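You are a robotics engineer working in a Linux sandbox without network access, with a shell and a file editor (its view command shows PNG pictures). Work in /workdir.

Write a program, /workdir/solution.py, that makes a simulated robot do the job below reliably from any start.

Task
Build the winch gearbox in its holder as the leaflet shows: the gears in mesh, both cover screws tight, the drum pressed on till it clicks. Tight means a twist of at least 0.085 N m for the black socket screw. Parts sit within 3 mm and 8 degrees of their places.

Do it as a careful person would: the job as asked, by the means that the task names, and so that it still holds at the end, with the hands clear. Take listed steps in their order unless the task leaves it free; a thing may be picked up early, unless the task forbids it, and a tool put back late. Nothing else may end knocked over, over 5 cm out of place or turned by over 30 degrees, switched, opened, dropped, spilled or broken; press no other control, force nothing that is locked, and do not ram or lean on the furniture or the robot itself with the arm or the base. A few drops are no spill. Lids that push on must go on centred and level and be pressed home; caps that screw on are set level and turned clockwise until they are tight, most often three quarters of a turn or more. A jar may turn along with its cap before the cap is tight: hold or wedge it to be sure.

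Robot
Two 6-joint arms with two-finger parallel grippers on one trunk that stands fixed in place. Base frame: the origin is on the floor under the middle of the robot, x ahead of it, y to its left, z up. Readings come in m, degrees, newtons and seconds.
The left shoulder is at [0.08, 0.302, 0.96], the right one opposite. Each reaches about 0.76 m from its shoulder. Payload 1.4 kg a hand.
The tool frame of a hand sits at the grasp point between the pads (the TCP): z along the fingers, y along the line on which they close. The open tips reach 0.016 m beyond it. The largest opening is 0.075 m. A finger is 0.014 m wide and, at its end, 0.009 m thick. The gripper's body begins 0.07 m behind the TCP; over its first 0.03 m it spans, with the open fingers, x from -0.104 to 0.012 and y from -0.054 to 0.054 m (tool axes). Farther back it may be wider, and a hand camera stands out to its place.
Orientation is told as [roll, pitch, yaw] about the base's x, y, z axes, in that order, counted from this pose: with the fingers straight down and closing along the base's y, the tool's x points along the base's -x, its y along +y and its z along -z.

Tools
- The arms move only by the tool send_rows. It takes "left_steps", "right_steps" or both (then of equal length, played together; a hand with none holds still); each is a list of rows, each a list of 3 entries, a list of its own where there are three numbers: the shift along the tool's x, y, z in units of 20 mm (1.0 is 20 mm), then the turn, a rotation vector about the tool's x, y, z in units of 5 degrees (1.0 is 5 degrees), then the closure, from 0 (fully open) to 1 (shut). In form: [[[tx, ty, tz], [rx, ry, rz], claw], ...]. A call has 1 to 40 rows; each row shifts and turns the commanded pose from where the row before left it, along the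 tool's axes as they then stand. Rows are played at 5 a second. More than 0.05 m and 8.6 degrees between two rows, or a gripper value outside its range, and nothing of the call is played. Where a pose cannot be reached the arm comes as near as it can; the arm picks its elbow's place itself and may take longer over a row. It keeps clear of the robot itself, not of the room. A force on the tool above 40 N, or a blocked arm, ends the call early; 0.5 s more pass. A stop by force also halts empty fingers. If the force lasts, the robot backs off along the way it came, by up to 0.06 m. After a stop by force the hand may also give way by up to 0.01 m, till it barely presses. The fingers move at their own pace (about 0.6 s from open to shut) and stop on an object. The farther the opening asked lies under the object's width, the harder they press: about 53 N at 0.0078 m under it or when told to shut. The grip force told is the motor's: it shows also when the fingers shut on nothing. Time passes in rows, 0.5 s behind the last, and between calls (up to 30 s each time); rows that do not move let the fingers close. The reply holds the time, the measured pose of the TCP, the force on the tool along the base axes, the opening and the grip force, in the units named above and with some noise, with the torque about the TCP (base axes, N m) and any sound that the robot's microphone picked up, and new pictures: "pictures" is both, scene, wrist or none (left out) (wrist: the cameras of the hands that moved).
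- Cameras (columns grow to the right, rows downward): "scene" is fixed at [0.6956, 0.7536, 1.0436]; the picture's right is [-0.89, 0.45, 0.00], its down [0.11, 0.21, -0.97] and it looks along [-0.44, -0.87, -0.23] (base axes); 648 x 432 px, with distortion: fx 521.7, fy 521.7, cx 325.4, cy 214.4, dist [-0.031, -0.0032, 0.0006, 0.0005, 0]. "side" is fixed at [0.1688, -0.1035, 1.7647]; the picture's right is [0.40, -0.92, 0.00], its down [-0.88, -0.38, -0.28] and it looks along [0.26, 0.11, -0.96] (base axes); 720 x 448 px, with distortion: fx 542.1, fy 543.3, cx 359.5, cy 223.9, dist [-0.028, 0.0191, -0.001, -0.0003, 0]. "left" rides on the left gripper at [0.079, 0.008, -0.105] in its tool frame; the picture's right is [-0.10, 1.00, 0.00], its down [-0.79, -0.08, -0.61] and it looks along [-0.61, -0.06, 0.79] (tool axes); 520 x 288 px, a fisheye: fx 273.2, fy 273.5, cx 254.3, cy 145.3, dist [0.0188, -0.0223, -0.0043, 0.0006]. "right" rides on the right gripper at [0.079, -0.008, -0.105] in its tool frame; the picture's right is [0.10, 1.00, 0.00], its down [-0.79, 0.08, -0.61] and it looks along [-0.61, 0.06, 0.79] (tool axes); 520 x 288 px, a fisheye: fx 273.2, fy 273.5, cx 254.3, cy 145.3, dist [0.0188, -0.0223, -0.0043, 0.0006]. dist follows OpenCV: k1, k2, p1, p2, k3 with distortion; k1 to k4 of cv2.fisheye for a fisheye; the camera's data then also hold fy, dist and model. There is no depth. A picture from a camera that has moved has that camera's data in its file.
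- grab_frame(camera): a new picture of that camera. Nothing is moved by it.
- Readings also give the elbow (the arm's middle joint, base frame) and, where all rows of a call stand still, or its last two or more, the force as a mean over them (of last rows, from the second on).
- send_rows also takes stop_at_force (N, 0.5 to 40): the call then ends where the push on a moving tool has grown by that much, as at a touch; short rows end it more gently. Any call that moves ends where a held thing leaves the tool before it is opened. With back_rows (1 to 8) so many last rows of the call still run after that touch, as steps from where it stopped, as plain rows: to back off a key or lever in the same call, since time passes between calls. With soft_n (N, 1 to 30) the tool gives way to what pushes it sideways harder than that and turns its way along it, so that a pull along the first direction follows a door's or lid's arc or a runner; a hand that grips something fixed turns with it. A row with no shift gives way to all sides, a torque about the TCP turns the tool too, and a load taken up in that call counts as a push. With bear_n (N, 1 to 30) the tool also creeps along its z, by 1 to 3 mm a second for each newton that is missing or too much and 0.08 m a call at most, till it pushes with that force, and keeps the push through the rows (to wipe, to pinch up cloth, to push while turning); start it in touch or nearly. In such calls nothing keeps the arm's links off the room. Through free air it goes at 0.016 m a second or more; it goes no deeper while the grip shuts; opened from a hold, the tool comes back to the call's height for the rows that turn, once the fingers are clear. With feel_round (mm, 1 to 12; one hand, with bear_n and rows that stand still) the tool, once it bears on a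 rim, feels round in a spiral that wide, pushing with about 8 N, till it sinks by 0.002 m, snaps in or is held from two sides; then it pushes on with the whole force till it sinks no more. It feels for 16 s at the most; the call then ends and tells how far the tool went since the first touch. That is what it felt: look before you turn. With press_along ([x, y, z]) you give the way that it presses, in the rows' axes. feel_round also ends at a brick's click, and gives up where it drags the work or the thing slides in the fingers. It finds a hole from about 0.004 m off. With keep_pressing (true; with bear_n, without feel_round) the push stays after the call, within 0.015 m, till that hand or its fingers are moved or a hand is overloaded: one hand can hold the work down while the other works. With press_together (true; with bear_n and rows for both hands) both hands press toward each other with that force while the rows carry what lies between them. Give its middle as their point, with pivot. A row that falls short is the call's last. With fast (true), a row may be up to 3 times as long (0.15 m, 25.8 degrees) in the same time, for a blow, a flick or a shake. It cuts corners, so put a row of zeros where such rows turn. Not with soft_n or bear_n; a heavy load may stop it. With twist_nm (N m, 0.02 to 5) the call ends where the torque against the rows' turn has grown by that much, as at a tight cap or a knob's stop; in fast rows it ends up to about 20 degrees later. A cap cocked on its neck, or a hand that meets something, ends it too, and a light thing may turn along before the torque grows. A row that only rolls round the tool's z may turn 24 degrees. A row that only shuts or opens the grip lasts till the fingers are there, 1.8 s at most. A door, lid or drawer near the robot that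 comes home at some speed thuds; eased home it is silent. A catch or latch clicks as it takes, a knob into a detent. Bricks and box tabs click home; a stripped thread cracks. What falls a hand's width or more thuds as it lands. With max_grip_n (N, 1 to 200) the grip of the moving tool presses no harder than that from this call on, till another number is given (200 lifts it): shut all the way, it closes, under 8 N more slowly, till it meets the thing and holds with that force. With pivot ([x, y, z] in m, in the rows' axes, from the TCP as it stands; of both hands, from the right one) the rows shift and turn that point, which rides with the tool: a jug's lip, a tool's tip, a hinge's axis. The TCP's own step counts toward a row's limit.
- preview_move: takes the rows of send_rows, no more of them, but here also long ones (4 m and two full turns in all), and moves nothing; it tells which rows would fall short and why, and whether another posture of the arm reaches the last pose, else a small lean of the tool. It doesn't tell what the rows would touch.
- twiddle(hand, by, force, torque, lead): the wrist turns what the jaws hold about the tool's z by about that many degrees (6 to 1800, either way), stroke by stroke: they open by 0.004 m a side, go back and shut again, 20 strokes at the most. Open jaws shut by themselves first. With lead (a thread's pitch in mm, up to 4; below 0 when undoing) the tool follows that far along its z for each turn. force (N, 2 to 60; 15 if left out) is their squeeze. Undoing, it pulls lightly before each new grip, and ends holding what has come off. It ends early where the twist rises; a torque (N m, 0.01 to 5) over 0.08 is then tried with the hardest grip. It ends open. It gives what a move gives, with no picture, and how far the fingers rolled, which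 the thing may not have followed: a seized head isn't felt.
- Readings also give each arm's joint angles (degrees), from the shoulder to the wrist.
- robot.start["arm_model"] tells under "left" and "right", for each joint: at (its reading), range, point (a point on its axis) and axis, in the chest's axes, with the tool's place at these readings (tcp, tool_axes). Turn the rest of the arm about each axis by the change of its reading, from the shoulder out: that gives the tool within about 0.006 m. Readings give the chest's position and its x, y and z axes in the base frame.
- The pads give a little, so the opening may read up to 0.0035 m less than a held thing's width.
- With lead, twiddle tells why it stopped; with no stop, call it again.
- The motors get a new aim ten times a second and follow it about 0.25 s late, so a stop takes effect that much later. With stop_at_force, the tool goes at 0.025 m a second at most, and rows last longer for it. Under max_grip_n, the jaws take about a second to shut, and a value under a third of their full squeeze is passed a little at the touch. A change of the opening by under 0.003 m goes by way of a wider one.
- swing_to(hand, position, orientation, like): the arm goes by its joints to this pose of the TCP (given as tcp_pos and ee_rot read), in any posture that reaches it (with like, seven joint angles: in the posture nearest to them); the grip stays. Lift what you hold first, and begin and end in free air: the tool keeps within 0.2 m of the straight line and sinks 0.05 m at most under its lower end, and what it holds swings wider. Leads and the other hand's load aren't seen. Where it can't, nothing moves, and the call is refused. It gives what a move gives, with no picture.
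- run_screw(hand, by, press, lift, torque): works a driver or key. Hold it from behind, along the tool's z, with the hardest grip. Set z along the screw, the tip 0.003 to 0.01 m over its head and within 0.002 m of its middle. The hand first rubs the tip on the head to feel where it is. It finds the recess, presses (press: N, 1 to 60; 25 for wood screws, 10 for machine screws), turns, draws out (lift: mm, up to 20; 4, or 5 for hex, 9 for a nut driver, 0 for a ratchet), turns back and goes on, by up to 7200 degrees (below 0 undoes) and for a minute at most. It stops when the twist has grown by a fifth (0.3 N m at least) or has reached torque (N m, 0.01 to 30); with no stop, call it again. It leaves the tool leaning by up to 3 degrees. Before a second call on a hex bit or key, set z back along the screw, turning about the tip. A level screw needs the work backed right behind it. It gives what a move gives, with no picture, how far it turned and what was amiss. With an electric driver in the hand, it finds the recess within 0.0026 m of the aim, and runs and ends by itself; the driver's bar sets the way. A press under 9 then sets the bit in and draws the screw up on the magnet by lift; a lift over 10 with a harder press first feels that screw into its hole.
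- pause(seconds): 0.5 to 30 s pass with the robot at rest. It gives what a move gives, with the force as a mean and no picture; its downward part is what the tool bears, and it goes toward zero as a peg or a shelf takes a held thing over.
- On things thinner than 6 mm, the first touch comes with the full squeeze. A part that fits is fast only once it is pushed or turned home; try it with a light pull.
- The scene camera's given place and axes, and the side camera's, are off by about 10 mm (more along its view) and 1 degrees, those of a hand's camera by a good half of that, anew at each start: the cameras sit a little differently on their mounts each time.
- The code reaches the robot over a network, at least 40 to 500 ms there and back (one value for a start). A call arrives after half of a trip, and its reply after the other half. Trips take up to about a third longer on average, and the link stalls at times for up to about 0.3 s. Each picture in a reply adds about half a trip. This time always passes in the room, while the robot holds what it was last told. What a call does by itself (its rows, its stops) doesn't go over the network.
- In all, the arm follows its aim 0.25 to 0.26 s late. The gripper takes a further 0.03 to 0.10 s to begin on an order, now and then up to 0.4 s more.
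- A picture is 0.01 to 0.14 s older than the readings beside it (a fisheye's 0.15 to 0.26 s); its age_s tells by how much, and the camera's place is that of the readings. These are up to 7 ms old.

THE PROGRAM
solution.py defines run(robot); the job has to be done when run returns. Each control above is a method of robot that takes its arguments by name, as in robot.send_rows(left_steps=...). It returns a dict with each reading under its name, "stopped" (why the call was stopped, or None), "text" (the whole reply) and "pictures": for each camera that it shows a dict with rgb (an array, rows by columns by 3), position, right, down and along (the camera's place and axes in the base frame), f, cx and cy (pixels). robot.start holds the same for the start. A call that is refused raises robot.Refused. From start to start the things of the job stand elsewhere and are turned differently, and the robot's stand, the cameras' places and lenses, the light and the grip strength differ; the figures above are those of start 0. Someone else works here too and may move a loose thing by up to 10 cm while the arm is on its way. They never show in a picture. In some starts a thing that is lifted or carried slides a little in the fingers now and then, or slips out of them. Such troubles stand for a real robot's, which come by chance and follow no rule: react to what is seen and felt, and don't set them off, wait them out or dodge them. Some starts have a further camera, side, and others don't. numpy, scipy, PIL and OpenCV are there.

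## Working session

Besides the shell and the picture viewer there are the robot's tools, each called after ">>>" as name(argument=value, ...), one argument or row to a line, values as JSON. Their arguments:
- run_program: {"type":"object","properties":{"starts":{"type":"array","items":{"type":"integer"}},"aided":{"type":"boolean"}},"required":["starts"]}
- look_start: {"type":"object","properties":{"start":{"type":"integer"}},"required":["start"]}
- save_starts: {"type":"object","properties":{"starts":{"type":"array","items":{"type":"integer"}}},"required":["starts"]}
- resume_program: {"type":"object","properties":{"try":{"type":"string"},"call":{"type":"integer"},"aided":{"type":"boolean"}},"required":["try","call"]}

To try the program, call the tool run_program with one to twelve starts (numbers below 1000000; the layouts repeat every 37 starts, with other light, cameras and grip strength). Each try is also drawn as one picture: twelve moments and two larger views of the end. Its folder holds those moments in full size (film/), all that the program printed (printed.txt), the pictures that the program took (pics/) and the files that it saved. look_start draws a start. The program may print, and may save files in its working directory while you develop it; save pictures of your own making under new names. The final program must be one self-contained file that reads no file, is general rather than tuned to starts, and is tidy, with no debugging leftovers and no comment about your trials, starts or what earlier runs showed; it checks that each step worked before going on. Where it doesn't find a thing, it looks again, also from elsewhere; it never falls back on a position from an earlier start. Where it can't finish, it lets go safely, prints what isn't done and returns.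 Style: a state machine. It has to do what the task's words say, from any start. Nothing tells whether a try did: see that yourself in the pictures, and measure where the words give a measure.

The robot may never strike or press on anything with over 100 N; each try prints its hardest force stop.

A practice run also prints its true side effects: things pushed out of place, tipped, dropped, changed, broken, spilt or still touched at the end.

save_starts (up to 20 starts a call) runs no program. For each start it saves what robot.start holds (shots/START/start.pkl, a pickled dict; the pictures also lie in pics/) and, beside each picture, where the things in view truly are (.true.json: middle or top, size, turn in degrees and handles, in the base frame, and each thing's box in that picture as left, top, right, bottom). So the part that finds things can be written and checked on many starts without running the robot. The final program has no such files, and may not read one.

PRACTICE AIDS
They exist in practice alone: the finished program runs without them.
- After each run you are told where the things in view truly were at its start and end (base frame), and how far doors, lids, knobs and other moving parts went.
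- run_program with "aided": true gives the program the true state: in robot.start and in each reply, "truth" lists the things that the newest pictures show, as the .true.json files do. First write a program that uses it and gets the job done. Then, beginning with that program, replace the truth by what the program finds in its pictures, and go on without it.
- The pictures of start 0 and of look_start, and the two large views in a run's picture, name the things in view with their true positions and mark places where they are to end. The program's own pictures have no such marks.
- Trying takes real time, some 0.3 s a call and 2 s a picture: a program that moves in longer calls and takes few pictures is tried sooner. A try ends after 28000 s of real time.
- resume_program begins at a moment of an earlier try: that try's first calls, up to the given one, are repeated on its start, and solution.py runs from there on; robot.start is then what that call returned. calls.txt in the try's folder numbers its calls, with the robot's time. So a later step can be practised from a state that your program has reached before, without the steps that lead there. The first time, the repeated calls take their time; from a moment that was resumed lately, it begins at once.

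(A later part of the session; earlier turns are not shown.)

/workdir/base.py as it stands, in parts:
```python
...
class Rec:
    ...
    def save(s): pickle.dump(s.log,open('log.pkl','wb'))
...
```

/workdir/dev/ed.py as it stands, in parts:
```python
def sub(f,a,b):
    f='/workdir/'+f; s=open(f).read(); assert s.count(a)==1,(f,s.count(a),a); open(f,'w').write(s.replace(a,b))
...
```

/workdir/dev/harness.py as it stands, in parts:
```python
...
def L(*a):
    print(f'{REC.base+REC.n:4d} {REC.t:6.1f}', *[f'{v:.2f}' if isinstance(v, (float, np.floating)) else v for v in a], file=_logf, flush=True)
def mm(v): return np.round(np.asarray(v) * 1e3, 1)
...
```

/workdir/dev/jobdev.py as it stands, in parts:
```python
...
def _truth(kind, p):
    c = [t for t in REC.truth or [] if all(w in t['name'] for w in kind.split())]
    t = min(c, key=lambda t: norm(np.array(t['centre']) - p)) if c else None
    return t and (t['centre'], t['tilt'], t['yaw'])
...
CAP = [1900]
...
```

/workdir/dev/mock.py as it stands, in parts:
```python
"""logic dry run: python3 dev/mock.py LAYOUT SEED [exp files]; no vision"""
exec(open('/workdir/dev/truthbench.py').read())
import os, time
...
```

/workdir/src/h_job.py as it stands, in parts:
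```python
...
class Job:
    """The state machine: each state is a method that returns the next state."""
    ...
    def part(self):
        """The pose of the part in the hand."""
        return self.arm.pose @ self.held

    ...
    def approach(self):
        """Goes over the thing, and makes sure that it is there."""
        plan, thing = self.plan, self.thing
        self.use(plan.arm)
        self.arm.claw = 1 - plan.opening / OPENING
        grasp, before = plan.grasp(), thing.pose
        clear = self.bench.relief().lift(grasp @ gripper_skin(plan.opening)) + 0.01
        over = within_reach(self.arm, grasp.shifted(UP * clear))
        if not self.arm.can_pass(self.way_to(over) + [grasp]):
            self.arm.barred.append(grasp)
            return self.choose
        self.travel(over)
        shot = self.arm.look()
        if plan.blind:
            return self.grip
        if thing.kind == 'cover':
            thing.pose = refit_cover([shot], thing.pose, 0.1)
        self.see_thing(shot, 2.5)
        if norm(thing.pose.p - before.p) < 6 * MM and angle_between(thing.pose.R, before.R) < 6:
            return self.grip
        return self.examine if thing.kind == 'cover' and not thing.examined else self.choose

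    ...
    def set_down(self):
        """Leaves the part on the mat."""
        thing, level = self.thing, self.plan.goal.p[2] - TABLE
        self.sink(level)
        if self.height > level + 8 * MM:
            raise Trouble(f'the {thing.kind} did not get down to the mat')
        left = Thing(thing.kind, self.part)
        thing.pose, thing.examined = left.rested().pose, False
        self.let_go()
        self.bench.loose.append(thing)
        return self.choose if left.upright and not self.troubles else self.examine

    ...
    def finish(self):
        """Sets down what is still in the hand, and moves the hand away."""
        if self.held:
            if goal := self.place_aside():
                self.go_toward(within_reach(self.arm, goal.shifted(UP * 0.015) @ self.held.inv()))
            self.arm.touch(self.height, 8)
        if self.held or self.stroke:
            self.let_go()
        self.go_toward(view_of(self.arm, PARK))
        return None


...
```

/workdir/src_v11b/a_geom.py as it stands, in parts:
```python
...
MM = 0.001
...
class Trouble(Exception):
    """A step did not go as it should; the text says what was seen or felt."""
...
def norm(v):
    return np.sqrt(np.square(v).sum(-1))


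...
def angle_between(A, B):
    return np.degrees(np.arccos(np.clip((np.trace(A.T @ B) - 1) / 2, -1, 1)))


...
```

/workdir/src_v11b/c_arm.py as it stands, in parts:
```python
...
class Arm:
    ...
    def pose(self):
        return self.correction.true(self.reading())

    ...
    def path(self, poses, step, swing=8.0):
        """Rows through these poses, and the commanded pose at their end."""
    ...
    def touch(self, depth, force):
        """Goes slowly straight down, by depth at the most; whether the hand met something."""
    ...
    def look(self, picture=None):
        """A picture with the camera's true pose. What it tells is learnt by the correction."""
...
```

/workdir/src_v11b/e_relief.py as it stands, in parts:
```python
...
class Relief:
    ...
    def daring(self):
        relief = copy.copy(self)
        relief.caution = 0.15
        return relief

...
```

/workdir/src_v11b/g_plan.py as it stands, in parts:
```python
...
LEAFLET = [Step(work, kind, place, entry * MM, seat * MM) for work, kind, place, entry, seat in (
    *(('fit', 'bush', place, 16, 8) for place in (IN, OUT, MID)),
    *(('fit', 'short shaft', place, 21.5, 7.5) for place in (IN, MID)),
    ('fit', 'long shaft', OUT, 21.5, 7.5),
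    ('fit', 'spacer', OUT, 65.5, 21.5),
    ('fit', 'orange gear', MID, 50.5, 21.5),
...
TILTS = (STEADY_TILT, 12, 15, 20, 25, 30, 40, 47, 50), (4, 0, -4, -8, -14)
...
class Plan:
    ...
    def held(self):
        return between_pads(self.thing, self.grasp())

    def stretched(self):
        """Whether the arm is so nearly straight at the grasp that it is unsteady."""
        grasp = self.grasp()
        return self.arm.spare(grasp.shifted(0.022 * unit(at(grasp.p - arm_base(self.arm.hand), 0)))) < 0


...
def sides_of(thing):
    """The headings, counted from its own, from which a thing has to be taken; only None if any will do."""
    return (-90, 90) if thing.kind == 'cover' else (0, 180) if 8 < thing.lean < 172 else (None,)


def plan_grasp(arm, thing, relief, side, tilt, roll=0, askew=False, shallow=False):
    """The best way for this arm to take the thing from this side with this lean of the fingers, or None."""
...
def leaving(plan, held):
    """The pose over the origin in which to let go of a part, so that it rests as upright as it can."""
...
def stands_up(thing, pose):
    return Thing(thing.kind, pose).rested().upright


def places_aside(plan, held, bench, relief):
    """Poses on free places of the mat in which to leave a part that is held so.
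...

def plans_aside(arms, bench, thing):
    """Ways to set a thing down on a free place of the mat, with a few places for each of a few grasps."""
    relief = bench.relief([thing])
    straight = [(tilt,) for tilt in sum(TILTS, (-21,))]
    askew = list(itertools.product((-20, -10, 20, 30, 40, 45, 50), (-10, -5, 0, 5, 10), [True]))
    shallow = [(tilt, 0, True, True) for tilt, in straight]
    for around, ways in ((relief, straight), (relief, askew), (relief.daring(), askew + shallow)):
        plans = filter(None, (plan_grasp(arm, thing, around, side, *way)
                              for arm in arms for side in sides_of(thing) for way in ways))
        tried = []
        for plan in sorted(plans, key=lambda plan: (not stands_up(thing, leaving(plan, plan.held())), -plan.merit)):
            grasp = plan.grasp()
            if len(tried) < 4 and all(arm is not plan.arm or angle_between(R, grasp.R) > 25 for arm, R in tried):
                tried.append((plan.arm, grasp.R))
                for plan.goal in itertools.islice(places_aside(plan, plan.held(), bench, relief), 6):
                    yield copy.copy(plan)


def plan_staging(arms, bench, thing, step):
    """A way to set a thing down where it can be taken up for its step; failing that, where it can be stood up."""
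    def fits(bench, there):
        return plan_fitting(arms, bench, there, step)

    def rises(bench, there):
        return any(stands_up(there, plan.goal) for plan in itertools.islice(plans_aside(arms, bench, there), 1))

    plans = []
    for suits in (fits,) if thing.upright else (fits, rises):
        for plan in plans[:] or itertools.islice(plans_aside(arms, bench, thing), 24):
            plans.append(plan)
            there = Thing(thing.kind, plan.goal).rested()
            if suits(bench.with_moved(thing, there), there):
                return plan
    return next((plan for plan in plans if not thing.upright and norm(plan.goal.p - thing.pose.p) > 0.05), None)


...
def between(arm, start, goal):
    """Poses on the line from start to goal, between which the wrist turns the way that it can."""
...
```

```bash
cd /workdir; python3 - <<'E'
import sys; sys.path.insert(0,'/workdir/dev')
from ed import *
between('src/g_plan.py', 'def plans_aside(', 'def plan_staging(', '''def plans_aside(arms, bench, thing):
    """Ways to set a thing down on a free place of the mat, with a few places for each of a few grasps."""
    def rank(plan):
        return not stands_up(thing, leaving(plan, plan.held())), plan.stretched(), -plan.merit

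    relief = bench.relief([thing])
    straight = [(tilt,) for tilt in sum(TILTS, (-21,))]
    askew = list(itertools.product((-20, -10, 20, 30, 40, 45, 50), (-10, -5, 0, 5, 10), [True]))
    shallow = [(tilt, 0, True, True) for tilt, in straight]
    for around, ways in ((relief, straight), (relief, askew), (relief.daring(), askew + shallow)):
        plans = (plan_grasp(arm, thing, around, side, *way) for arm in arms for side in sides_of(thing) for way in ways)
        tried = []
        for plan in sorted((plan for plan in plans if plan and not (ways is straight and plan.stretched())), key=rank):
            grasp = plan.grasp()
            if len(tried) < 4 and all(arm is not plan.arm or angle_between(R, grasp.R) > 25 for arm, R in tried):
                tried.append((plan.arm, grasp.R))
                for plan.goal in itertools.islice(places_aside(plan, plan.held(), bench, relief), 6):
                    yield copy.copy(plan)


''')
sub('src/h_job.py', '''"""Goes over the thing, and makes sure that it is there."""''', '''"""Goes over the thing, and makes sure that it is there. The more plans it has taken, the more it may be off."""''')
sub('src/h_job.py', '''        if norm(thing.pose.p - before.p) < 6 * MM and angle_between(thing.pose.R, before.R) < 6:
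''', '''        if max(norm(thing.pose.p - before.p) / MM, angle_between(thing.pose.R, before.R)) < 5 + self.plans:
''')
sub('src/h_job.py', '"""Leaves the part on the mat."""', '"""Leaves the part at its place aside."""')
sub('src/h_job.py', "did not get down to the mat'", "did not get down to its place aside'")
sub('src/h_job.py', "self.arm.touch(self.height, 8)", "self.arm.touch(self.height, 12)")
E
awk 'length>120{print FILENAME": "FNR" "length}' src/*.py; grep -n "def see_thing" -A3 src/h_job.py >/dev/null
cat > ex/e28.py <<'E'
# dev only: the cover alone, up to the case
SKIP = tuple(k for k in range(len(LEAFLET)) if k != 10); CAP[0] = 330
def _t(self):
    self.arm.look(); L('## at thread', mm(self.part.p), round(self.part.yaw), _truth('gearbox cover', self.part.p), 'case', round(self.bench.case.yaw), _truth('gearbox case', self.part.p))
    self.troubles = 99
    raise Trouble('on purpose')
Job.thread = _t
E
timeout 100 python3 dev/mock.py 22 1 ex/e28.py | tail -2; grep -E "==|##|plan|found|TROUBLE" /tmp/mock/log.txt | cut -c1-170 | head -20; ./mk.sh "dev/jobdev.py ex/e28.py"
```

```text
not done: fit the cover
sim 59 calls 20 real 3 left 1
   0    0.0 == orient bush
   1    6.1 == survey bush
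   1    6.1 == choose cover
   1    6.1    plan cover [576. -29. 750.] right (85, 30, -10, False) 69.40 goal [ 489. -125.  740.] 75 ASIDE 3.33  tilt 30
   1    6.1 == approach cover
   4   16.9 == grip cover
   7   22.2 == carry cover
   8   26.1 == set_down cover
  10   30.9 == choose cover
  10   30.9    plan cover [ 489. -125.  740.] right (90, 12, 0, False) 68.00 goal [430.   50.  782.7] 90 step 9.49  tilt 12
  10   30.9 == approach cover
  12   34.4 == grip cover
  15   39.3 == carry cover
  16   44.0 == thread cover
  16   44.0 ## at thread [430.   50.  821.2] 0 None case 0 None
  16   44.0 !! TROUBLE on purpose
  16   44.0 == finish cover
built
```

>>> run_program(
  starts=[22,96,78,77],
  aided=true,
)

```text
start 22: the program ran to its end; ended at 215 s after 79 calls; force stops 0; side effects: none; picture: runs/046_start22/film.png
truly, at the start (base frame, m): bronze bush middle [0.508, -0.015, 0.747], turned -161.0 degrees; short steel shaft middle [0.573, 0.324, 0.769], turned -87.0 degrees; bronze bush middle [0.327, -0.015, 0.747], turned -14.0 degrees; short steel shaft middle [0.574, 0.29, 0.769], turned -87.0 degrees; bronze bush middle [0.574, 0.076, 0.747], turned -143.0 degrees; long steel shaft middle [0.576, 0.256, 0.777], turned -87.0 degrees; black spacer middle [0.502, 0.161, 0.744], turned 138.0 degrees; orange double gear middle [0.391, -0.166, 0.749], turned -172.0 degrees; white pinion middle [0.366, -0.028, 0.749], turned -68.0 degrees; blue output gear middle [0.398, -0.089, 0.744], turned -44.0 degrees; clear gearbox cover middle [0.576, -0.029, 0.753], turned -83.0 degrees; black socket screw middle [0.456, 0.336, 0.748], turned -138.0 degrees; black socket screw middle [0.48, 0.056, 0.748], turned -35.0 degrees; red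 winch drum middle [0.584, -0.141, 0.751], turned -68.0 degrees; purple gearbox case middle [0.43, 0.05, 0.763], turned -90.0 degrees; red-handled hex key middle [0.581, 0.154, 0.789], turned -87.0 degrees
truly, at the end (base frame, m): bronze bush middle [0.508, -0.015, 0.747], turned -161.0 degrees; short steel shaft middle [0.573, 0.324, 0.769], turned -87.0 degrees; bronze bush middle [0.327, -0.015, 0.747], turned -14.0 degrees; short steel shaft middle [0.574, 0.29, 0.769], turned -87.0 degrees; bronze bush middle [0.574, 0.076, 0.747], turned -143.0 degrees; long steel shaft middle [0.576, 0.256, 0.777], turned -87.0 degrees; black spacer middle [0.502, 0.161, 0.744], turned 138.0 degrees; orange double gear middle [0.391, -0.166, 0.749], turned -172.0 degrees; white pinion middle [0.366, -0.028, 0.749], turned -68.0 degrees; blue output gear middle [0.398, -0.089, 0.744], turned -44.0 degrees; clear gearbox cover middle [0.498, -0.131, 0.743], turned -120.0 degrees; black socket screw middle [0.456, 0.336, 0.748], turned -138.0 degrees; black socket screw middle [0.48, 0.056, 0.748], turned -35.0 degrees; red winch drum middle [0.584, -0.141, 0.751], turned -68.0 degrees; teal mailer right front ear middle [0.361, 0.65, 0.741], turned to -0.0 degrees (shut 90.0, open 0.0); teal mailer right inner wall middle [0.438, 0.584, 0.741], turned to -0.0 degrees (shut 90.0, open 0.0)
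truly, parts that move: teal mailer right front ear turns from 90 (shut) to 0 (open) degrees: -0 at the start, -0 to -0 on the way, -0 at the end; teal mailer right inner wall turns from 90 (shut) to 0 (open) degrees: -0 at the start, -0 to -0 on the way, -0 at the end
thread: on purpose
not done: fit the cover

start 96: the program ran to its end; ended at 272 s after 92 calls; force stops 0; side effects: none; picture: runs/046_start96/film.png
truly, at the start (base frame, m): bronze bush middle [0.508, -0.015, 0.747], turned -161.0 degrees; short steel shaft middle [0.573, 0.324, 0.769], turned -87.0 degrees; bronze bush middle [0.327, -0.015, 0.747], turned -14.0 degrees; short steel shaft middle [0.574, 0.29, 0.769], turned -87.0 degrees; bronze bush middle [0.574, 0.076, 0.747], turned -143.0 degrees; long steel shaft middle [0.576, 0.256, 0.777], turned -87.0 degrees; black spacer middle [0.502, 0.161, 0.744], turned 138.0 degrees; orange double gear middle [0.391, -0.166, 0.749], turned -172.0 degrees; white pinion middle [0.366, -0.028, 0.749], turned -68.0 degrees; blue output gear middle [0.398, -0.089, 0.744], turned -44.0 degrees; clear gearbox cover middle [0.576, -0.029, 0.753], turned -83.0 degrees; black socket screw middle [0.456, 0.336, 0.748], turned -138.0 degrees; black socket screw middle [0.48, 0.056, 0.748], turned -35.0 degrees; red winch drum middle [0.584, -0.141, 0.751], turned -68.0 degrees; teal mailer right front ear middle [0.361, 0.65, 0.741], turned to -0.0 degrees (shut 90.0, open 0.0); teal mailer right inner wall middle [0.438, 0.584, 0.741], turned to -0.0 degrees (shut 90.0, open 0.0)
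truly, at the end (base frame, m): bronze bush middle [0.508, -0.015, 0.747], turned -161.0 degrees; short steel shaft middle [0.573, 0.324, 0.769], turned -87.0 degrees; bronze bush middle [0.327, -0.015, 0.747], turned -14.0 degrees; short steel shaft middle [0.574, 0.29, 0.769], turned -87.0 degrees; bronze bush middle [0.574, 0.076, 0.747], turned -143.0 degrees; long steel shaft middle [0.576, 0.256, 0.777], turned -87.0 degrees; black spacer middle [0.502, 0.161, 0.744], turned 138.0 degrees; orange double gear middle [0.391, -0.166, 0.749], turned -172.0 degrees; white pinion middle [0.366, -0.028, 0.749], turned -68.0 degrees; blue output gear middle [0.398, -0.089, 0.744], turned -44.0 degrees; clear gearbox cover middle [0.504, -0.121, 0.748], turned -121.0 degrees; black socket screw middle [0.456, 0.336, 0.748], turned -138.0 degrees; black socket screw middle [0.48, 0.056, 0.748], turned -35.0 degrees; red winch drum middle [0.584, -0.141, 0.751], turned -68.0 degrees; teal mailer right front ear middle [0.361, 0.65, 0.741], turned to -0.0 degrees (shut 90.0, open 0.0); teal mailer right inner wall middle [0.438, 0.584, 0.741], turned to -0.0 degrees (shut 90.0, open 0.0)
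truly, parts that move: teal mailer right front ear turns from 90 (shut) to 0 (open) degrees: -0 at the start, -0 to -0 on the way, -0 at the end; teal mailer right inner wall turns from 90 (shut) to 0 (open) degrees: -0 at the start, -0 to -0 on the way, -0 at the end
grip: the fingers stand 0 mm apart on the cover
thread: on purpose
not done: fit the cover

start 78: the program ran to its end; ended at 331 s after 111 calls; force stops 0; side effects: none; picture: runs/046_start78/film.png
truly, at the start (base frame, m): bronze bush middle [0.607, 0.184, 0.747], turned -150.0 degrees; short steel shaft middle [0.523, 0.174, 0.769], turned -86.0 degrees; bronze bush middle [0.5, 0.226, 0.747], turned 59.0 degrees; short steel shaft middle [0.526, 0.14, 0.769], turned -86.0 degrees; bronze bush middle [0.622, -0.011, 0.747], turned -15.0 degrees; long steel shaft middle [0.528, 0.106, 0.777], turned -86.0 degrees; black spacer middle [0.507, -0.097, 0.744], turned 67.0 degrees; orange double gear middle [0.349, -0.015, 0.749], turned -124.0 degrees; white pinion middle [0.434, 0.203, 0.749], turned -37.0 degrees; blue output gear middle [0.437, -0.211, 0.744], turned -78.0 degrees; clear gearbox cover middle [0.618, -0.111, 0.753], turned -93.0 degrees; black socket screw middle [0.409, -0.107, 0.748], turned -75.0 degrees; black socket screw middle [0.489, -0.271, 0.748], turned 30.0 degrees; red winch drum middle [0.351, -0.116, 0.751], turned -39.0 degrees; teal mailer right front ear middle [0.361, 0.6, 0.741], turned to -0.0 degrees (shut 90.0, open 0.0); teal mailer right inner wall middle [0.438, 0.534, 0.741], turned to -0.0 degrees (shut 90.0, open 0.0)
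truly, at the end (base frame, m): bronze bush middle [0.607, 0.184, 0.747], turned -150.0 degrees; short steel shaft middle [0.523, 0.174, 0.769], turned -86.0 degrees; bronze bush middle [0.5, 0.226, 0.747], turned 59.0 degrees; short steel shaft middle [0.526, 0.14, 0.769], turned -86.0 degrees; bronze bush middle [0.622, -0.011, 0.747], turned -15.0 degrees; long steel shaft middle [0.528, 0.106, 0.777], turned -86.0 degrees; black spacer middle [0.507, -0.097, 0.744], turned 67.0 degrees; orange double gear middle [0.349, -0.015, 0.749], turned -124.0 degrees; white pinion middle [0.434, 0.203, 0.749], turned -37.0 degrees; blue output gear middle [0.437, -0.211, 0.744], turned -78.0 degrees; clear gearbox cover middle [0.524, -0.171, 0.743], turned 148.0 degrees; black socket screw middle [0.409, -0.107, 0.748], turned -75.0 degrees; black socket screw middle [0.489, -0.271, 0.748], turned 30.0 degrees; red winch drum middle [0.351, -0.116, 0.751], turned -39.0 degrees; cover rest middle [0.62, -0.105, 0.745], turned -97.0 degrees; red-handled hex key middle [0.534, 0.004, 0.789], turned -86.0 degrees
truly, parts that move: teal mailer right front ear turns from 90 (shut) to 0 (open) degrees: -0 at the start, -0 to -0 on the way, -0 at the end; teal mailer right inner wall turns from 90 (shut) to 0 (open) degrees: -0 at the start, -0 to -0 on the way, -0 at the end
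approach: the cover is not where it was
approach: the cover is not where it was
ots = self.views_from(poses)
  File "solution.py", line 2287, in views_from
    shots.append(self.arm.look())
                 ~~~~~~~~~~~~~^^
  File "solution.py", line 2831, in _l
    if fresh: picture = self.snap(); was = self.pose
                        ~~~~~~~~~^^
  File "solution.py", line 676, in snap
    self.send(self.still(1), self.aim, pictures='wrist')
    ~~~~~~~~~^^^^^^^^^^^^^^^^^^^^^^^^^^^^^^^^^^^^^^^^^^^
  File "solution.py", line 2820, in _s
    if REC.t > CAP[0]: L('## CAP'); raise ValueError('cap')
                                    ^^^^^^^^^^^^^^^^^^^^^^^
ValueError: cap

start 77: the program ran to its end; ended at 194 s after 61 calls; force stops 0; side effects: none; picture: runs/046_start77/film.png
truly, at the start (base frame, m): bronze bush middle [0.621, 0.19, 0.747], turned 147.0 degrees; short steel shaft middle [0.54, 0.239, 0.769], turned -90.0 degrees; bronze bush middle [0.472, 0.026, 0.747], turned -40.0 degrees; short steel shaft middle [0.54, 0.205, 0.769], turned -90.0 degrees; bronze bush middle [0.477, 0.103, 0.747], turned -156.0 degrees; long steel shaft middle [0.54, 0.171, 0.777], turned -90.0 degrees; black spacer middle [0.492, -0.043, 0.744], turned -86.0 degrees; orange double gear middle [0.378, -0.096, 0.749], turned -164.0 degrees; white pinion middle [0.404, 0.217, 0.749], turned -56.0 degrees; blue output gear middle [0.306, 0.148, 0.744], turned 173.0 degrees; clear gearbox cover middle [0.592, -0.076, 0.753], turned -109.0 degrees; black socket screw middle [0.394, 0.164, 0.748], turned 27.0 degrees; black socket screw middle [0.435, 0.124, 0.748], turned -94.0 degrees; red winch drum middle [0.466, -0.154, 0.751], turned -89.0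 degrees; purple gearbox case middle [0.38, 0.05, 0.763], turned -90.0 degrees; red-handled hex key middle [0.54, 0.069, 0.789], turned -90.0 degrees
truly, at the end (base frame, m): bronze bush middle [0.621, 0.19, 0.747], turned 147.0 degrees; short steel shaft middle [0.54, 0.239, 0.769], turned -90.0 degrees; bronze bush middle [0.472, 0.026, 0.747], turned -40.0 degrees; short steel shaft middle [0.54, 0.205, 0.769], turned -90.0 degrees; bronze bush middle [0.477, 0.103, 0.747], turned -156.0 degrees; long steel shaft middle [0.54, 0.171, 0.777], turned -90.0 degrees; black spacer middle [0.492, -0.043, 0.744], turned -86.0 degrees; orange double gear middle [0.378, -0.096, 0.749], turned -164.0 degrees; white pinion middle [0.404, 0.217, 0.749], turned -56.0 degrees; blue output gear middle [0.306, 0.148, 0.744], turned 173.0 degrees; clear gearbox cover middle [0.304, -0.009, 0.743], turned -90.0 degrees; black socket screw middle [0.394, 0.164, 0.748], turned 27.0 degrees; black socket screw middle [0.435, 0.124, 0.748], turned -94.0 degrees; red winch drum middle [0.466, -0.154, 0.751], turned -89.0 degrees; address label middle [0.496, 0.44, 0.815], turned -90.0 degrees; teal mailer right inner wall middle [0.388, 0.584, 0.741], turned to -0.0 degrees (shut 90.0, open 0.0)
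truly, parts that move: teal mailer right inner wall turns from 90 (shut) to 0 (open) degrees: -0 at the start, -0 to -0 on the way, -0 at the end
thread: on purpose
not done: fit the cover
```

```bash
cd /workdir; for d in runs/046_*; do echo "=== $d"; grep -E "== (set|exam|sear|fin|rec)|##|plan|found|TROUBLE|see_thing|Error|STOP " $d/log.txt | cut -c1-200 | head -40; done
```

```text
=== runs/046_start22
  45  110.3    plan cover [585.7 -39.2 750. ] right (90, 47, 0, False) 68.00 goal [ 497. -149.  740.] 60 ASIDE 3.46  tilt 47
  48  143.2       see_thing [586.9 -38.2 750. ] d [ 0.  0. -0. -0.  0.  0.] share 0.75  ([0.577, -0.029, 0.753], 0, -83.0)
  50  147.8       see_thing [587.  -38.4 750. ] d [ 0.  -0.  -0.3  0.2 -0.2 -0. ] share 0.74  ([0.577, -0.029, 0.753], 0, -83.0)
  54  156.1 == set_down cover
  55  159.5          set_down sink touch 15 [ 500.3 -148.4  742.5] F [ 0.  0. -1.] w 52.80 STOP  
  56  161.2          set_down sink touch 6 [ 501.7 -146.7  742.3] F [-0. -0.  1.] w 52.80 STOP  
  57  162.5    plan cover [ 501.6 -146.8  740. ] right (90, 8, 0, False) 68.00 goal [440.6  40.7 782.7] 90 step 9.94  tilt 8
  60  167.7       see_thing [ 508.3 -143.8  740. ] d [-0.  0. -0.  0.  0. -0.] share 0.76  ([0.498, -0.134, 0.743], 0, -121.0)
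  60  167.7 == examine cover
  64  181.2       see_thing [ 508.  -143.9  740. ] d [-0.   0.  -0.1 -0.2 -0.1 -0. ] share 0.66  ([0.498, -0.134, 0.743], 0, -121.0)
  64  181.2       see_thing [ 507.9 -144.   740. ] d [ 0.  -0.  -0.  -0.1 -0.2 -0. ] share 0.71  ([0.498, -0.134, 0.743], 0, -121.0)
  64  181.2    found cover 0.00 [ 507.9 -144.   743. ] -31 0 ([0.498, -0.134, 0.743], 0, -121.0) choose
  64  181.2    plan cover [ 507.9 -144.   740. ] right (90, 8, 0, False) 68.00 goal [440.6  40.7 782.7] 90 step 9.97  tilt 8
  67  187.2       see_thing [ 508.2 -143.8  740. ] d [-0.   0.  -0.   0.   0.1 -0. ] share 0.75  ([0.498, -0.134, 0.743], 0, -121.0)
  69  192.0       see_thing [ 508.3 -143.8  740. ] d [-0.   0.   0.   0.   0.1 -0. ] share 0.81  ([0.498, -0.134, 0.743], 0, -121.0)
  75  202.9 ## at thread [439.   38.3 821.7] 0 ([0.429, 0.049, 0.825], 1, -90.0) case 0 ([0.43, 0.05, 0.763], 0, -90.0)
  75  202.9 !! TROUBLE on purpose
  75  202.9 == finish cover
=== runs/046_start77
  35  102.0    plan cover [592.1 -65.7 750. ] right (90, 30, 0, False) 68.00 goal [305.   3. 740.] 90 ASIDE 4.36  tilt 30
  38  134.5       see_thing [592.  -65.5 750. ] d [ 0. -0.  0.  0.  0. -0.] share 0.69  ([0.593, -0.073, 0.745], 0, -109.0)
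  40  139.3       see_thing [592.  -65.4 750. ] d [ 0.  -0.  -0.1 -0.   0.1  0. ] share 0.72  ([0.593, -0.073, 0.745], 0, -109.0)
  44  150.4 == set_down cover
  45  153.8          set_down sink touch 14 [304.    3.4 741.2] F [-0. -2.  0.] w 52.90 STOP  
  46  155.3    plan cover [304.1   3.4 740. ] right (90, 8, 0, False) 62.00 goal [380.2  60.2 782.7] 90 step 8.80  tilt 8
  49  160.9       see_thing [303.7   1.1 740. ] d [-0. -0.  0. -0. -0. -0.] share 0.76  ([0.304, -0.009, 0.743], 0, -90.0)
  51  165.6       see_thing [303.7   1.2 740. ] d [ 0.   0.   0.   0.   0.1 -0. ] share 0.81  ([0.304, -0.009, 0.743], 0, -90.0)
  57  178.0 ## at thread [381.4  57.4 819.2] 0 ([0.381, 0.047, 0.822], 1, -90.0) case 0 ([0.38, 0.05, 0.763], 0, -90.0)
  57  178.0 !! TROUBLE on purpose
  57  178.0 == finish cover
=== runs/046_start78
  35   84.3    plan cover [ 608.2 -111.6  750. ] right (70, 40, 0, False) 75.00 goal [ 505. -165.  740.] -30 ASIDE 3.15  tilt 40
  38  114.7       see_thing [ 608.3 -111.4  750. ] d [ 0.  0.  0.  0. -0. -0.] share 0.84  ([0.618, -0.111, 0.753], 0, -93.0)
  40  119.5       see_thing [ 608.3 -111.3  750. ] d [-0.   0.   0.1  0.   0.1 -0. ] share 0.80  ([0.618, -0.111, 0.753], 0, -93.0)
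  44  130.8 == set_down cover
  45  134.2          set_down sink touch 15 [ 505.2 -164.9  740.1] F [-2. -2.  1.] w 52.80 STOP  
  46  135.2    plan cover [ 505.1 -164.9  740. ] right (90, 8, 0, False) 68.00 goal [420.2   0.1 782.7] 90 step 9.89  tilt 8
  49  140.4       see_thing [ 508.7 -167.9  740. ] d [ 0.   0.   0.1  0.1 -0.  -0. ] share 0.54  ([0.524, -0.171, 0.743], 0, 148.0)
  49  140.4 !! TROUBLE the cover is not where it was
  49  140.4 == recover cover
  50  143.2 == search cover
  62  178.4    found cover 0.00 [ 508.6 -167.9  743. ] -122 0 ([0.524, -0.171, 0.743], 0, 148.0) survey
  91  250.3    plan cover [ 513.6 -170.9  740. ] right (90, 30, 0, False) 68.00 goal [ 409. -133.  740.] 0 ASIDE 4.52  tilt 30
  95  272.2       see_thing [ 514.  -171.3  740. ] d [ 0.   0.  -0.   0.1 -0.1 -0. ] share 0.63  ([0.524, -0.171, 0.743], 0, 148.0)
  95  272.2 !! TROUBLE the cover is not where it was
  95  272.2 == recover cover
  96  275.7 == search cover
 108  314.1    found cover 0.00 [ 513.9 -171.4  743. ] -122 0 ([0.524, -0.171, 0.743], 0, 148.0) examine
 108  314.1 == examine cover
 111  331.0 ## CAP
    if REC.t > CAP[0]: L('## CAP'); raise ValueError('cap')
ValueError: cap
=== runs/046_start96
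  44  103.9    plan cover [585.7 -39.4 750. ] right (90, 47, 0, False) 68.00 goal [ 497. -149.  740.] 60 ASIDE 3.47  tilt 47
  47  136.6       see_thing [585.8 -38.8 750. ] d [ 0. -0. -0.  0.  0.  0.] share 0.72  ([0.576, -0.029, 0.753], 0, -83.0)
  49  141.7       see_thing [585.8 -38.8 750. ] d [-0. -0. -0. -0.  0. -0.] share 0.72  ([0.576, -0.029, 0.753], 0, -83.0)
  51  144.6 !! TROUBLE the fingers stand 0 mm apart on the cover
  51  144.6 == recover cover
  52  145.9 == search cover
  58  168.5    found cover 0.00 [607.3 -34.  753. ] 14 0 ([0.597, -0.024, 0.753], 0, -76.0) examine
  58  168.5 == examine cover
  62  193.2       see_thing [607.2 -34.1 750. ] d [-0.  0. -0. -0. -0. -0.] share 0.74  ([0.597, -0.024, 0.753], 0, -76.0)
  62  193.2       see_thing [607.2 -34.  750. ] d [0.  0.  0.1 0.  0.1 0. ] share 0.57  ([0.597, -0.024, 0.753], 0, -76.0)
  62  193.2    found cover 0.00 [607.2 -34.  753. ] 14 0 ([0.597, -0.024, 0.753], 0, -76.0) choose
  62  193.2    plan cover [607.2 -34.  750. ] right (65, 40, 0, False) 75.00 goal [ 497. -149.  740.] 59 ASIDE 2.97  tilt 40
  65  208.2       see_thing [607.1 -33.7 750. ] d [ 0.  0.  0. -0. -0.  0.] share 0.78  ([0.597, -0.024, 0.753], 0, -76.0)
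  67  212.6       see_thing [607.1 -33.6 750. ] d [ 0.   0.   0.  -0.   0.1 -0. ] share 0.81  ([0.597, -0.024, 0.753], 0, -76.0)
  71  220.0 == set_down cover
  72  222.9          set_down sink touch 15 [ 499.5 -149.1  742.1] F [ 0. -1.  1.] w 52.50 STOP  
  73  224.0 == examine cover
  77  236.8       see_thing [ 514.9 -132.9  740. ] d [ 0.   0.  -0.  -0.1  0.  -0. ] share 0.61  ([0.505, -0.123, 0.743], 0, -122.0)
  77  236.8       see_thing [ 514.8 -133.   740. ] d [-0.  -0.  -0.1 -0.  -0.1 -0. ] share 0.59  ([0.505, -0.123, 0.743], 0, -122.0)
  77  236.8    found cover 0.00 [ 514.8 -133.   743. ] -32 0 ([0.505, -0.123, 0.743], 0, -122.0) choose
  77  236.8    plan cover [ 514.8 -133.   740. ] right (90, 8, 0, False) 68.00 goal [440.2  40.1 782.7] 90 step 9.94  tilt 8
  80  246.4       see_thing [ 514.9 -132.9  740. ] d [-0. -0. -0. -0. -0. -0.] share 0.73  ([0.505, -0.123, 0.743], 0, -122.0)
  82  251.1       see_thing [ 515.  -132.8  740. ] d [-0.   0.  -0.   0.1  0.1 -0. ] share 0.77  ([0.505, -0.123, 0.743], 0, -122.0)
  88  260.8 ## at thread [441.2  38.  821.6] 0 ([0.431, 0.048, 0.825], 1, -90.0) case 0 ([0.43, 0.05, 0.763], 0, -90.0)
  88  260.8 !! TROUBLE on purpose
  88  260.8 == finish cover
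```

```bash
cd /workdir; grep -hE "likeness|see_thing" runs/046_start78/log.txt | cut -c1-130; echo; grep -h -A1 "see_thing" runs/046_start{22,77,96}/log.txt runs/045_start{103,106,110}/log.txt | grep -oE "share [0-9.]+|likeness [0-9.-]+" | paste - - | tr '\n' ';'; echo; sed -n '/ 47 /,/ 52 /p' runs/046_start96/log.txt | cut -c1-150 | head -16; ls dev/t_cov*; cat dev/t_cov3.py 2>/dev/null | head -60; cat dev/pics.py; grep -n "^def likeness" -A16 src/*.py; python3 - <<'E'
from PIL import Image
import glob
fs=sorted(glob.glob('/workdir/runs/046_start78/my_*.png')); print(fs)
ims=[Image.open(f) for f in fs]; s=Image.new('RGB',(330*len(ims),330))
for i,im in enumerate(ims): s.paste(im,(330*i,0))
s.save('/tmp/a.png')
E
```

```text
  38  114.7       see_thing [ 608.3 -111.4  750. ] d [ 0.  0.  0.  0. -0. -0.] share 0.84  ([0.618, -0.111, 0.753], 0, -93.0)
  38  114.7       likeness 0.95
  40  119.5       see_thing [ 608.3 -111.3  750. ] d [-0.   0.   0.1  0.   0.1 -0. ] share 0.80  ([0.618, -0.111, 0.753], 0, -93.0
  40  119.5       likeness 0.96
  49  140.4       see_thing [ 508.7 -167.9  740. ] d [ 0.   0.   0.1  0.1 -0.  -0. ] share 0.54  ([0.524, -0.171, 0.743], 0, 148.0
  49  140.4       likeness 0.19
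  95  272.2       see_thing [ 514.  -171.3  740. ] d [ 0.   0.  -0.   0.1 -0.1 -0. ] share 0.63  ([0.524, -0.171, 0.743], 0, 148.0
  95  272.2       likeness 0.35

share 0.75	likeness 0.95;share 0.74	likeness 0.98;share 0.76	likeness 0.73;share 0.66	likeness 0.16;share 0.71	likeness 0.05;share 0.75	likeness 0.12;share 0.81	likeness 0.71;share 0.69	likeness 0.91;share 0.72	likeness 0.92;share 0.76	likeness 0.00;share 0.81	likeness 0.01;share 0.72	likeness 0.94;share 0.72	likeness 0.96;share 0.74	likeness 0.91;share 0.57	likeness 0.91;share 0.78	likeness 0.91;share 0.81	likeness 0.92;share 0.61	likeness 0.75;share 0.59	likeness 0.85;share 0.73	likeness 0.95;share 0.77	likeness 0.88;share 0.54	likeness 0.96;share 0.68	likeness 0.87;share 0.67	likeness 0.89;share 0.47	likeness 0.90;share 0.47	likeness 0.89;share 0.63	likeness 0.90;share 0.73	likeness 0.88;share 0.58	likeness 0.90;share 0.59	likeness 0.91;share 0.51	likeness 0.92;share 0.57	likeness 0.90;share 0.59	likeness 0.89;share 0.47	likeness 0.89;share 0.53	likeness 0.89;share 0.69	likeness 0.90;share 0.74	likeness 0.89;share 0.49	likeness 0.90;share 0.53	likeness 0.89;share 0.56	likeness 0.89;share 0.58	likeness 0.87;share 0.71	likeness 0.90;share 0.50	likeness 0.90;share 0.60	likeness 0.89;share 0.59	likeness 0.89;share 0.62	likeness 0.88;share 0.52	likeness 0.90;share 0.63	likeness 0.90;
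  47  136.6       look approach [-9.8 -0.9  2.5]  
  47  136.6       see_thing [585.8 -38.8 750. ] d [ 0. -0. -0.  0.  0.  0.] share 0.72  ([0.576, -0.029, 0.753], 0, -83.0)
  47  136.6       likeness 0.94
  47  136.6 == grip cover
  48  140.9           descend move 7 [589.4 -61.8 775.7] F [ 8.  2. -1.] w 68.00   
  49  141.7       look grip [-4.9 -0.5  0.2]  
  49  141.7       see_thing [585.8 -38.8 750. ] d [-0. -0. -0. -0.  0. -0.] share 0.72  ([0.576, -0.029, 0.753], 0, -83.0)
  49  141.7       likeness 0.96
  50  143.2           descend move 4 [589.3 -61.9 770.4] F [-7. -2.  0.] w 68.00   
  51  144.6           close_on set_opening 2 [588.9 -60.7 770.5] F [-3. -1.  1.] w 0.00   
  51  144.6 !! TROUBLE the fingers stand 0 mm apart on the cover
  51  144.6 == recover cover
  52  145.9           recover set_opening 2 [588.5 -59.7 769.9] F [5. 1. 0.] w 67.50   
dev/t_cov.py
dev/t_cov2.py
dev/t_cov3.py
import sys,glob,os,time; sys.path.insert(0,'/workdir/dev')
from ds import *
C=SHAPES['cover']
def un(d):
    s=Shot.__new__(Shot); s.__dict__=dict(d); s.rgb=d['rgb'].astype(np.float32); s.hidden=np.unpackbits(d['hidden']).reshape(288,520)>0; s.mat_colour=np.array([62.,104,92]); s.pose,s.tool=Pose(*d['pose']),Pose(*d['tool']); return s
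for f in (sorted(glob.glob('v/sv_*.pkl'))+sorted(glob.glob('v/cv_*.pkl')))[int(sys.argv[1])::2]:
    run=f[5:-4]
    if 'sv_' in f:
        S,case,T=load_survey(run); t=[t for t in T if 'gearbox cover' in t['name']][0]; ref=np.array(t['centre'])
    else:
        D=pickle.load(open(f,'rb')); S=[un(d) for d in D['survey']]; case=Pose(*D['case']); ref=D['cover'][0]
    B=Bench(); B.case=case; t0=time.time(); p=B.sight_cover(S)[0].pose; dt=time.time()-t0
    V=nearest_views(S,p@C.outline(UP)[0]); r=[[rate_cover(s,p@Pose([0,0,0],spin(y)))[0] for s in V] for y in (0,180)]
    a,b=(fit_slab(S,case_outline,case,(y,))[1] for y in (0,180))
    print(f'{run:14s} {dt:.1f}s yaw {wrap(p.yaw-case.yaw):6.1f} off {mm((p.p-ref)[:2])} margin {sum(r[0])-sum(r[1]):.2f}  case {a:.2f} {b:.2f}',flush=True)
# shots of a final-build run from its pics folder
import json,glob,os
from ds import *
from PIL import Image
def pic(f):
    d=json.load(open(f[:-4]+'.json')); d['rgb']=np.array(Image.open(f).convert('RGB')); return d
def run_shots(run,near=None,survey_calls=52):
    fs=sorted(glob.glob(f'/workdir/runs/{run}/pics/*_left.png')+glob.glob(f'/workdir/runs/{run}/pics/*_right.png'))
    arms={}; S=[]
    for h,ty in (('left',.008),('right',-.008)):
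        a=Arm.__new__(Arm); a.hand=h; a.correction=Correction(h); a.reply={h+'_gripper_width':.075}; arms[h]=a
        a.nominal=NOM[h]
        P=[pic(f) for f in fs if h in f and 0<int(os.path.basename(f)[:3])<survey_calls]
        for p in P: p['read']=camera_pose(p)@a.nominal.inv()
        a.mount=camera_on_tool(P[-7:],a.nominal,.075)
        for p in P: a.look(p)
        a.P=P
    case=find_case([arms['left'].look(p) for p in arms['left'].P])
    for a in arms.values():
        sh=[a.look(p) for p in a.P]
        a.correction.shift_base(max(SQUARES,key=lambda shift: agreement(sh,[case.shifted(-shift)@s for s in CASE_SOLIDS],PURPLE)))
        S+=[a.look(p) for p in a.P[-7:]]
    return arms,case,S,[f for f in fs if int(os.path.basename(f)[:3])>=survey_calls]
_f=open('/workdir/runs/043_start172/log.pkl','rb'); _s=pickle.load(_f)[2]
class _F: start=_s
NOM={h:Arm(_F,h).nominal for h in HANDS}
if __name__=='__main__':
  out=[]
  for run in sys.argv[1:]:
    arms,case,S,fs=run_shots(run)
    pose,merit=find_slab(top_view(S,('glass',),TABLE+REST_TOP+4*MM),CASE_HALF); pose=pose.shifted(UP*REST_TOP)
    if abs(wrap(pose.yaw-case.yaw))>90: pose=pose@Pose([0,0,0],spin(180))
    (p,a),(q,b)=(fit_slab(S,SHAPES['cover'].outline,pose,(y,)) for y in (0,180))
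    print(run,f'case {case.yaw:.0f} yaw {p.yaw:.0f} {a:.2f} {b:.2f} off {norm(p.p-q.p)*1e3:.1f}',mm(p.p),flush=True)
    C=[]
    for f in fs:
        h='left' if 'left' in f else 'right'; a=arms[h]; d=json.load(open(f[:-4]+'.json')); read=camera_pose(d)@a.nominal.inv()
        if norm((a.correction.true(read).p-p.p)[:2])<.03 and len(C)<2 and int(os.path.basename(f)[:3])>200:
            d=pic(f); d['read']=read; a.reply={h+'_gripper_width':.067}; s=a.look(d); s.name=os.path.basename(f); C.append(s)
    P=lambda p:(p.p.copy(),p.R.copy())
    pack=lambda s:dict(rgb=s.rgb.astype(np.uint8),focal=s.focal,centre=s.centre,dist=s.dist,pose=P(s.pose),tool=P(s.tool),hidden=np.packbits(s.hidden),located=s.located)
    pickle.dump(dict(case=P(case),cover=P(p),survey=[pack(s) for s in S],close=[pack(s) for s in C]),open(f'/workdir/v/cv_{run}.pkl','wb'))
src/f_bench.py:87:def likeness(shot, solids, colours):
src/f_bench.py-88-    """How well a silhouette agrees with the pixels of these colours, from 0 to 1.
src/f_bench.py-89-
src/f_bench.py-90-    Also gives how many of its pixels are in view, their share, and how far the colours lie off it.
src/f_bench.py-91-    """
src/f_bench.py-92-    corners = shot.project(np.concatenate(solids))
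src/f_bench.py-93-    low = np.maximum(corners.min(0) - 8, 0).astype(int)
src/f_bench.py-94-    high = np.minimum(corners.max(0) + 9, shot.hidden.shape[::-1]).astype(int)
src/f_bench.py-95-    if (high - low < 12).any():
src/f_bench.py-96-        return 0.0, 0, 0, np.zeros(2)
src/f_bench.py-97-    crop = np.s_[low[1]:high[1], low[0]:high[0]]
src/f_bench.py-98-    whole = shot.paint(solids)[crop]
src/f_bench.py-99-    inside = whole & ~shot.hidden[crop]
src/f_bench.py-100-    own = shot.coloured(colours, crop) & grown(whole, 4)
src/f_bench.py-101-    if inside.sum() < 0.25 * whole.sum() or not (own & inside).any():
src/f_bench.py-102-        return 0.0, 0, 0, np.zeros(2)
src/f_bench.py-103-    found = own | (inside & shot.coloured(STEEL, crop))
['/workdir/runs/046_start78/my_0038_0.png', '/workdir/runs/046_start78/my_0040_1.png', '/workdir/runs/046_start78/my_0049_2.png', '/workdir/runs/046_start78/my_0095_3.png']
```

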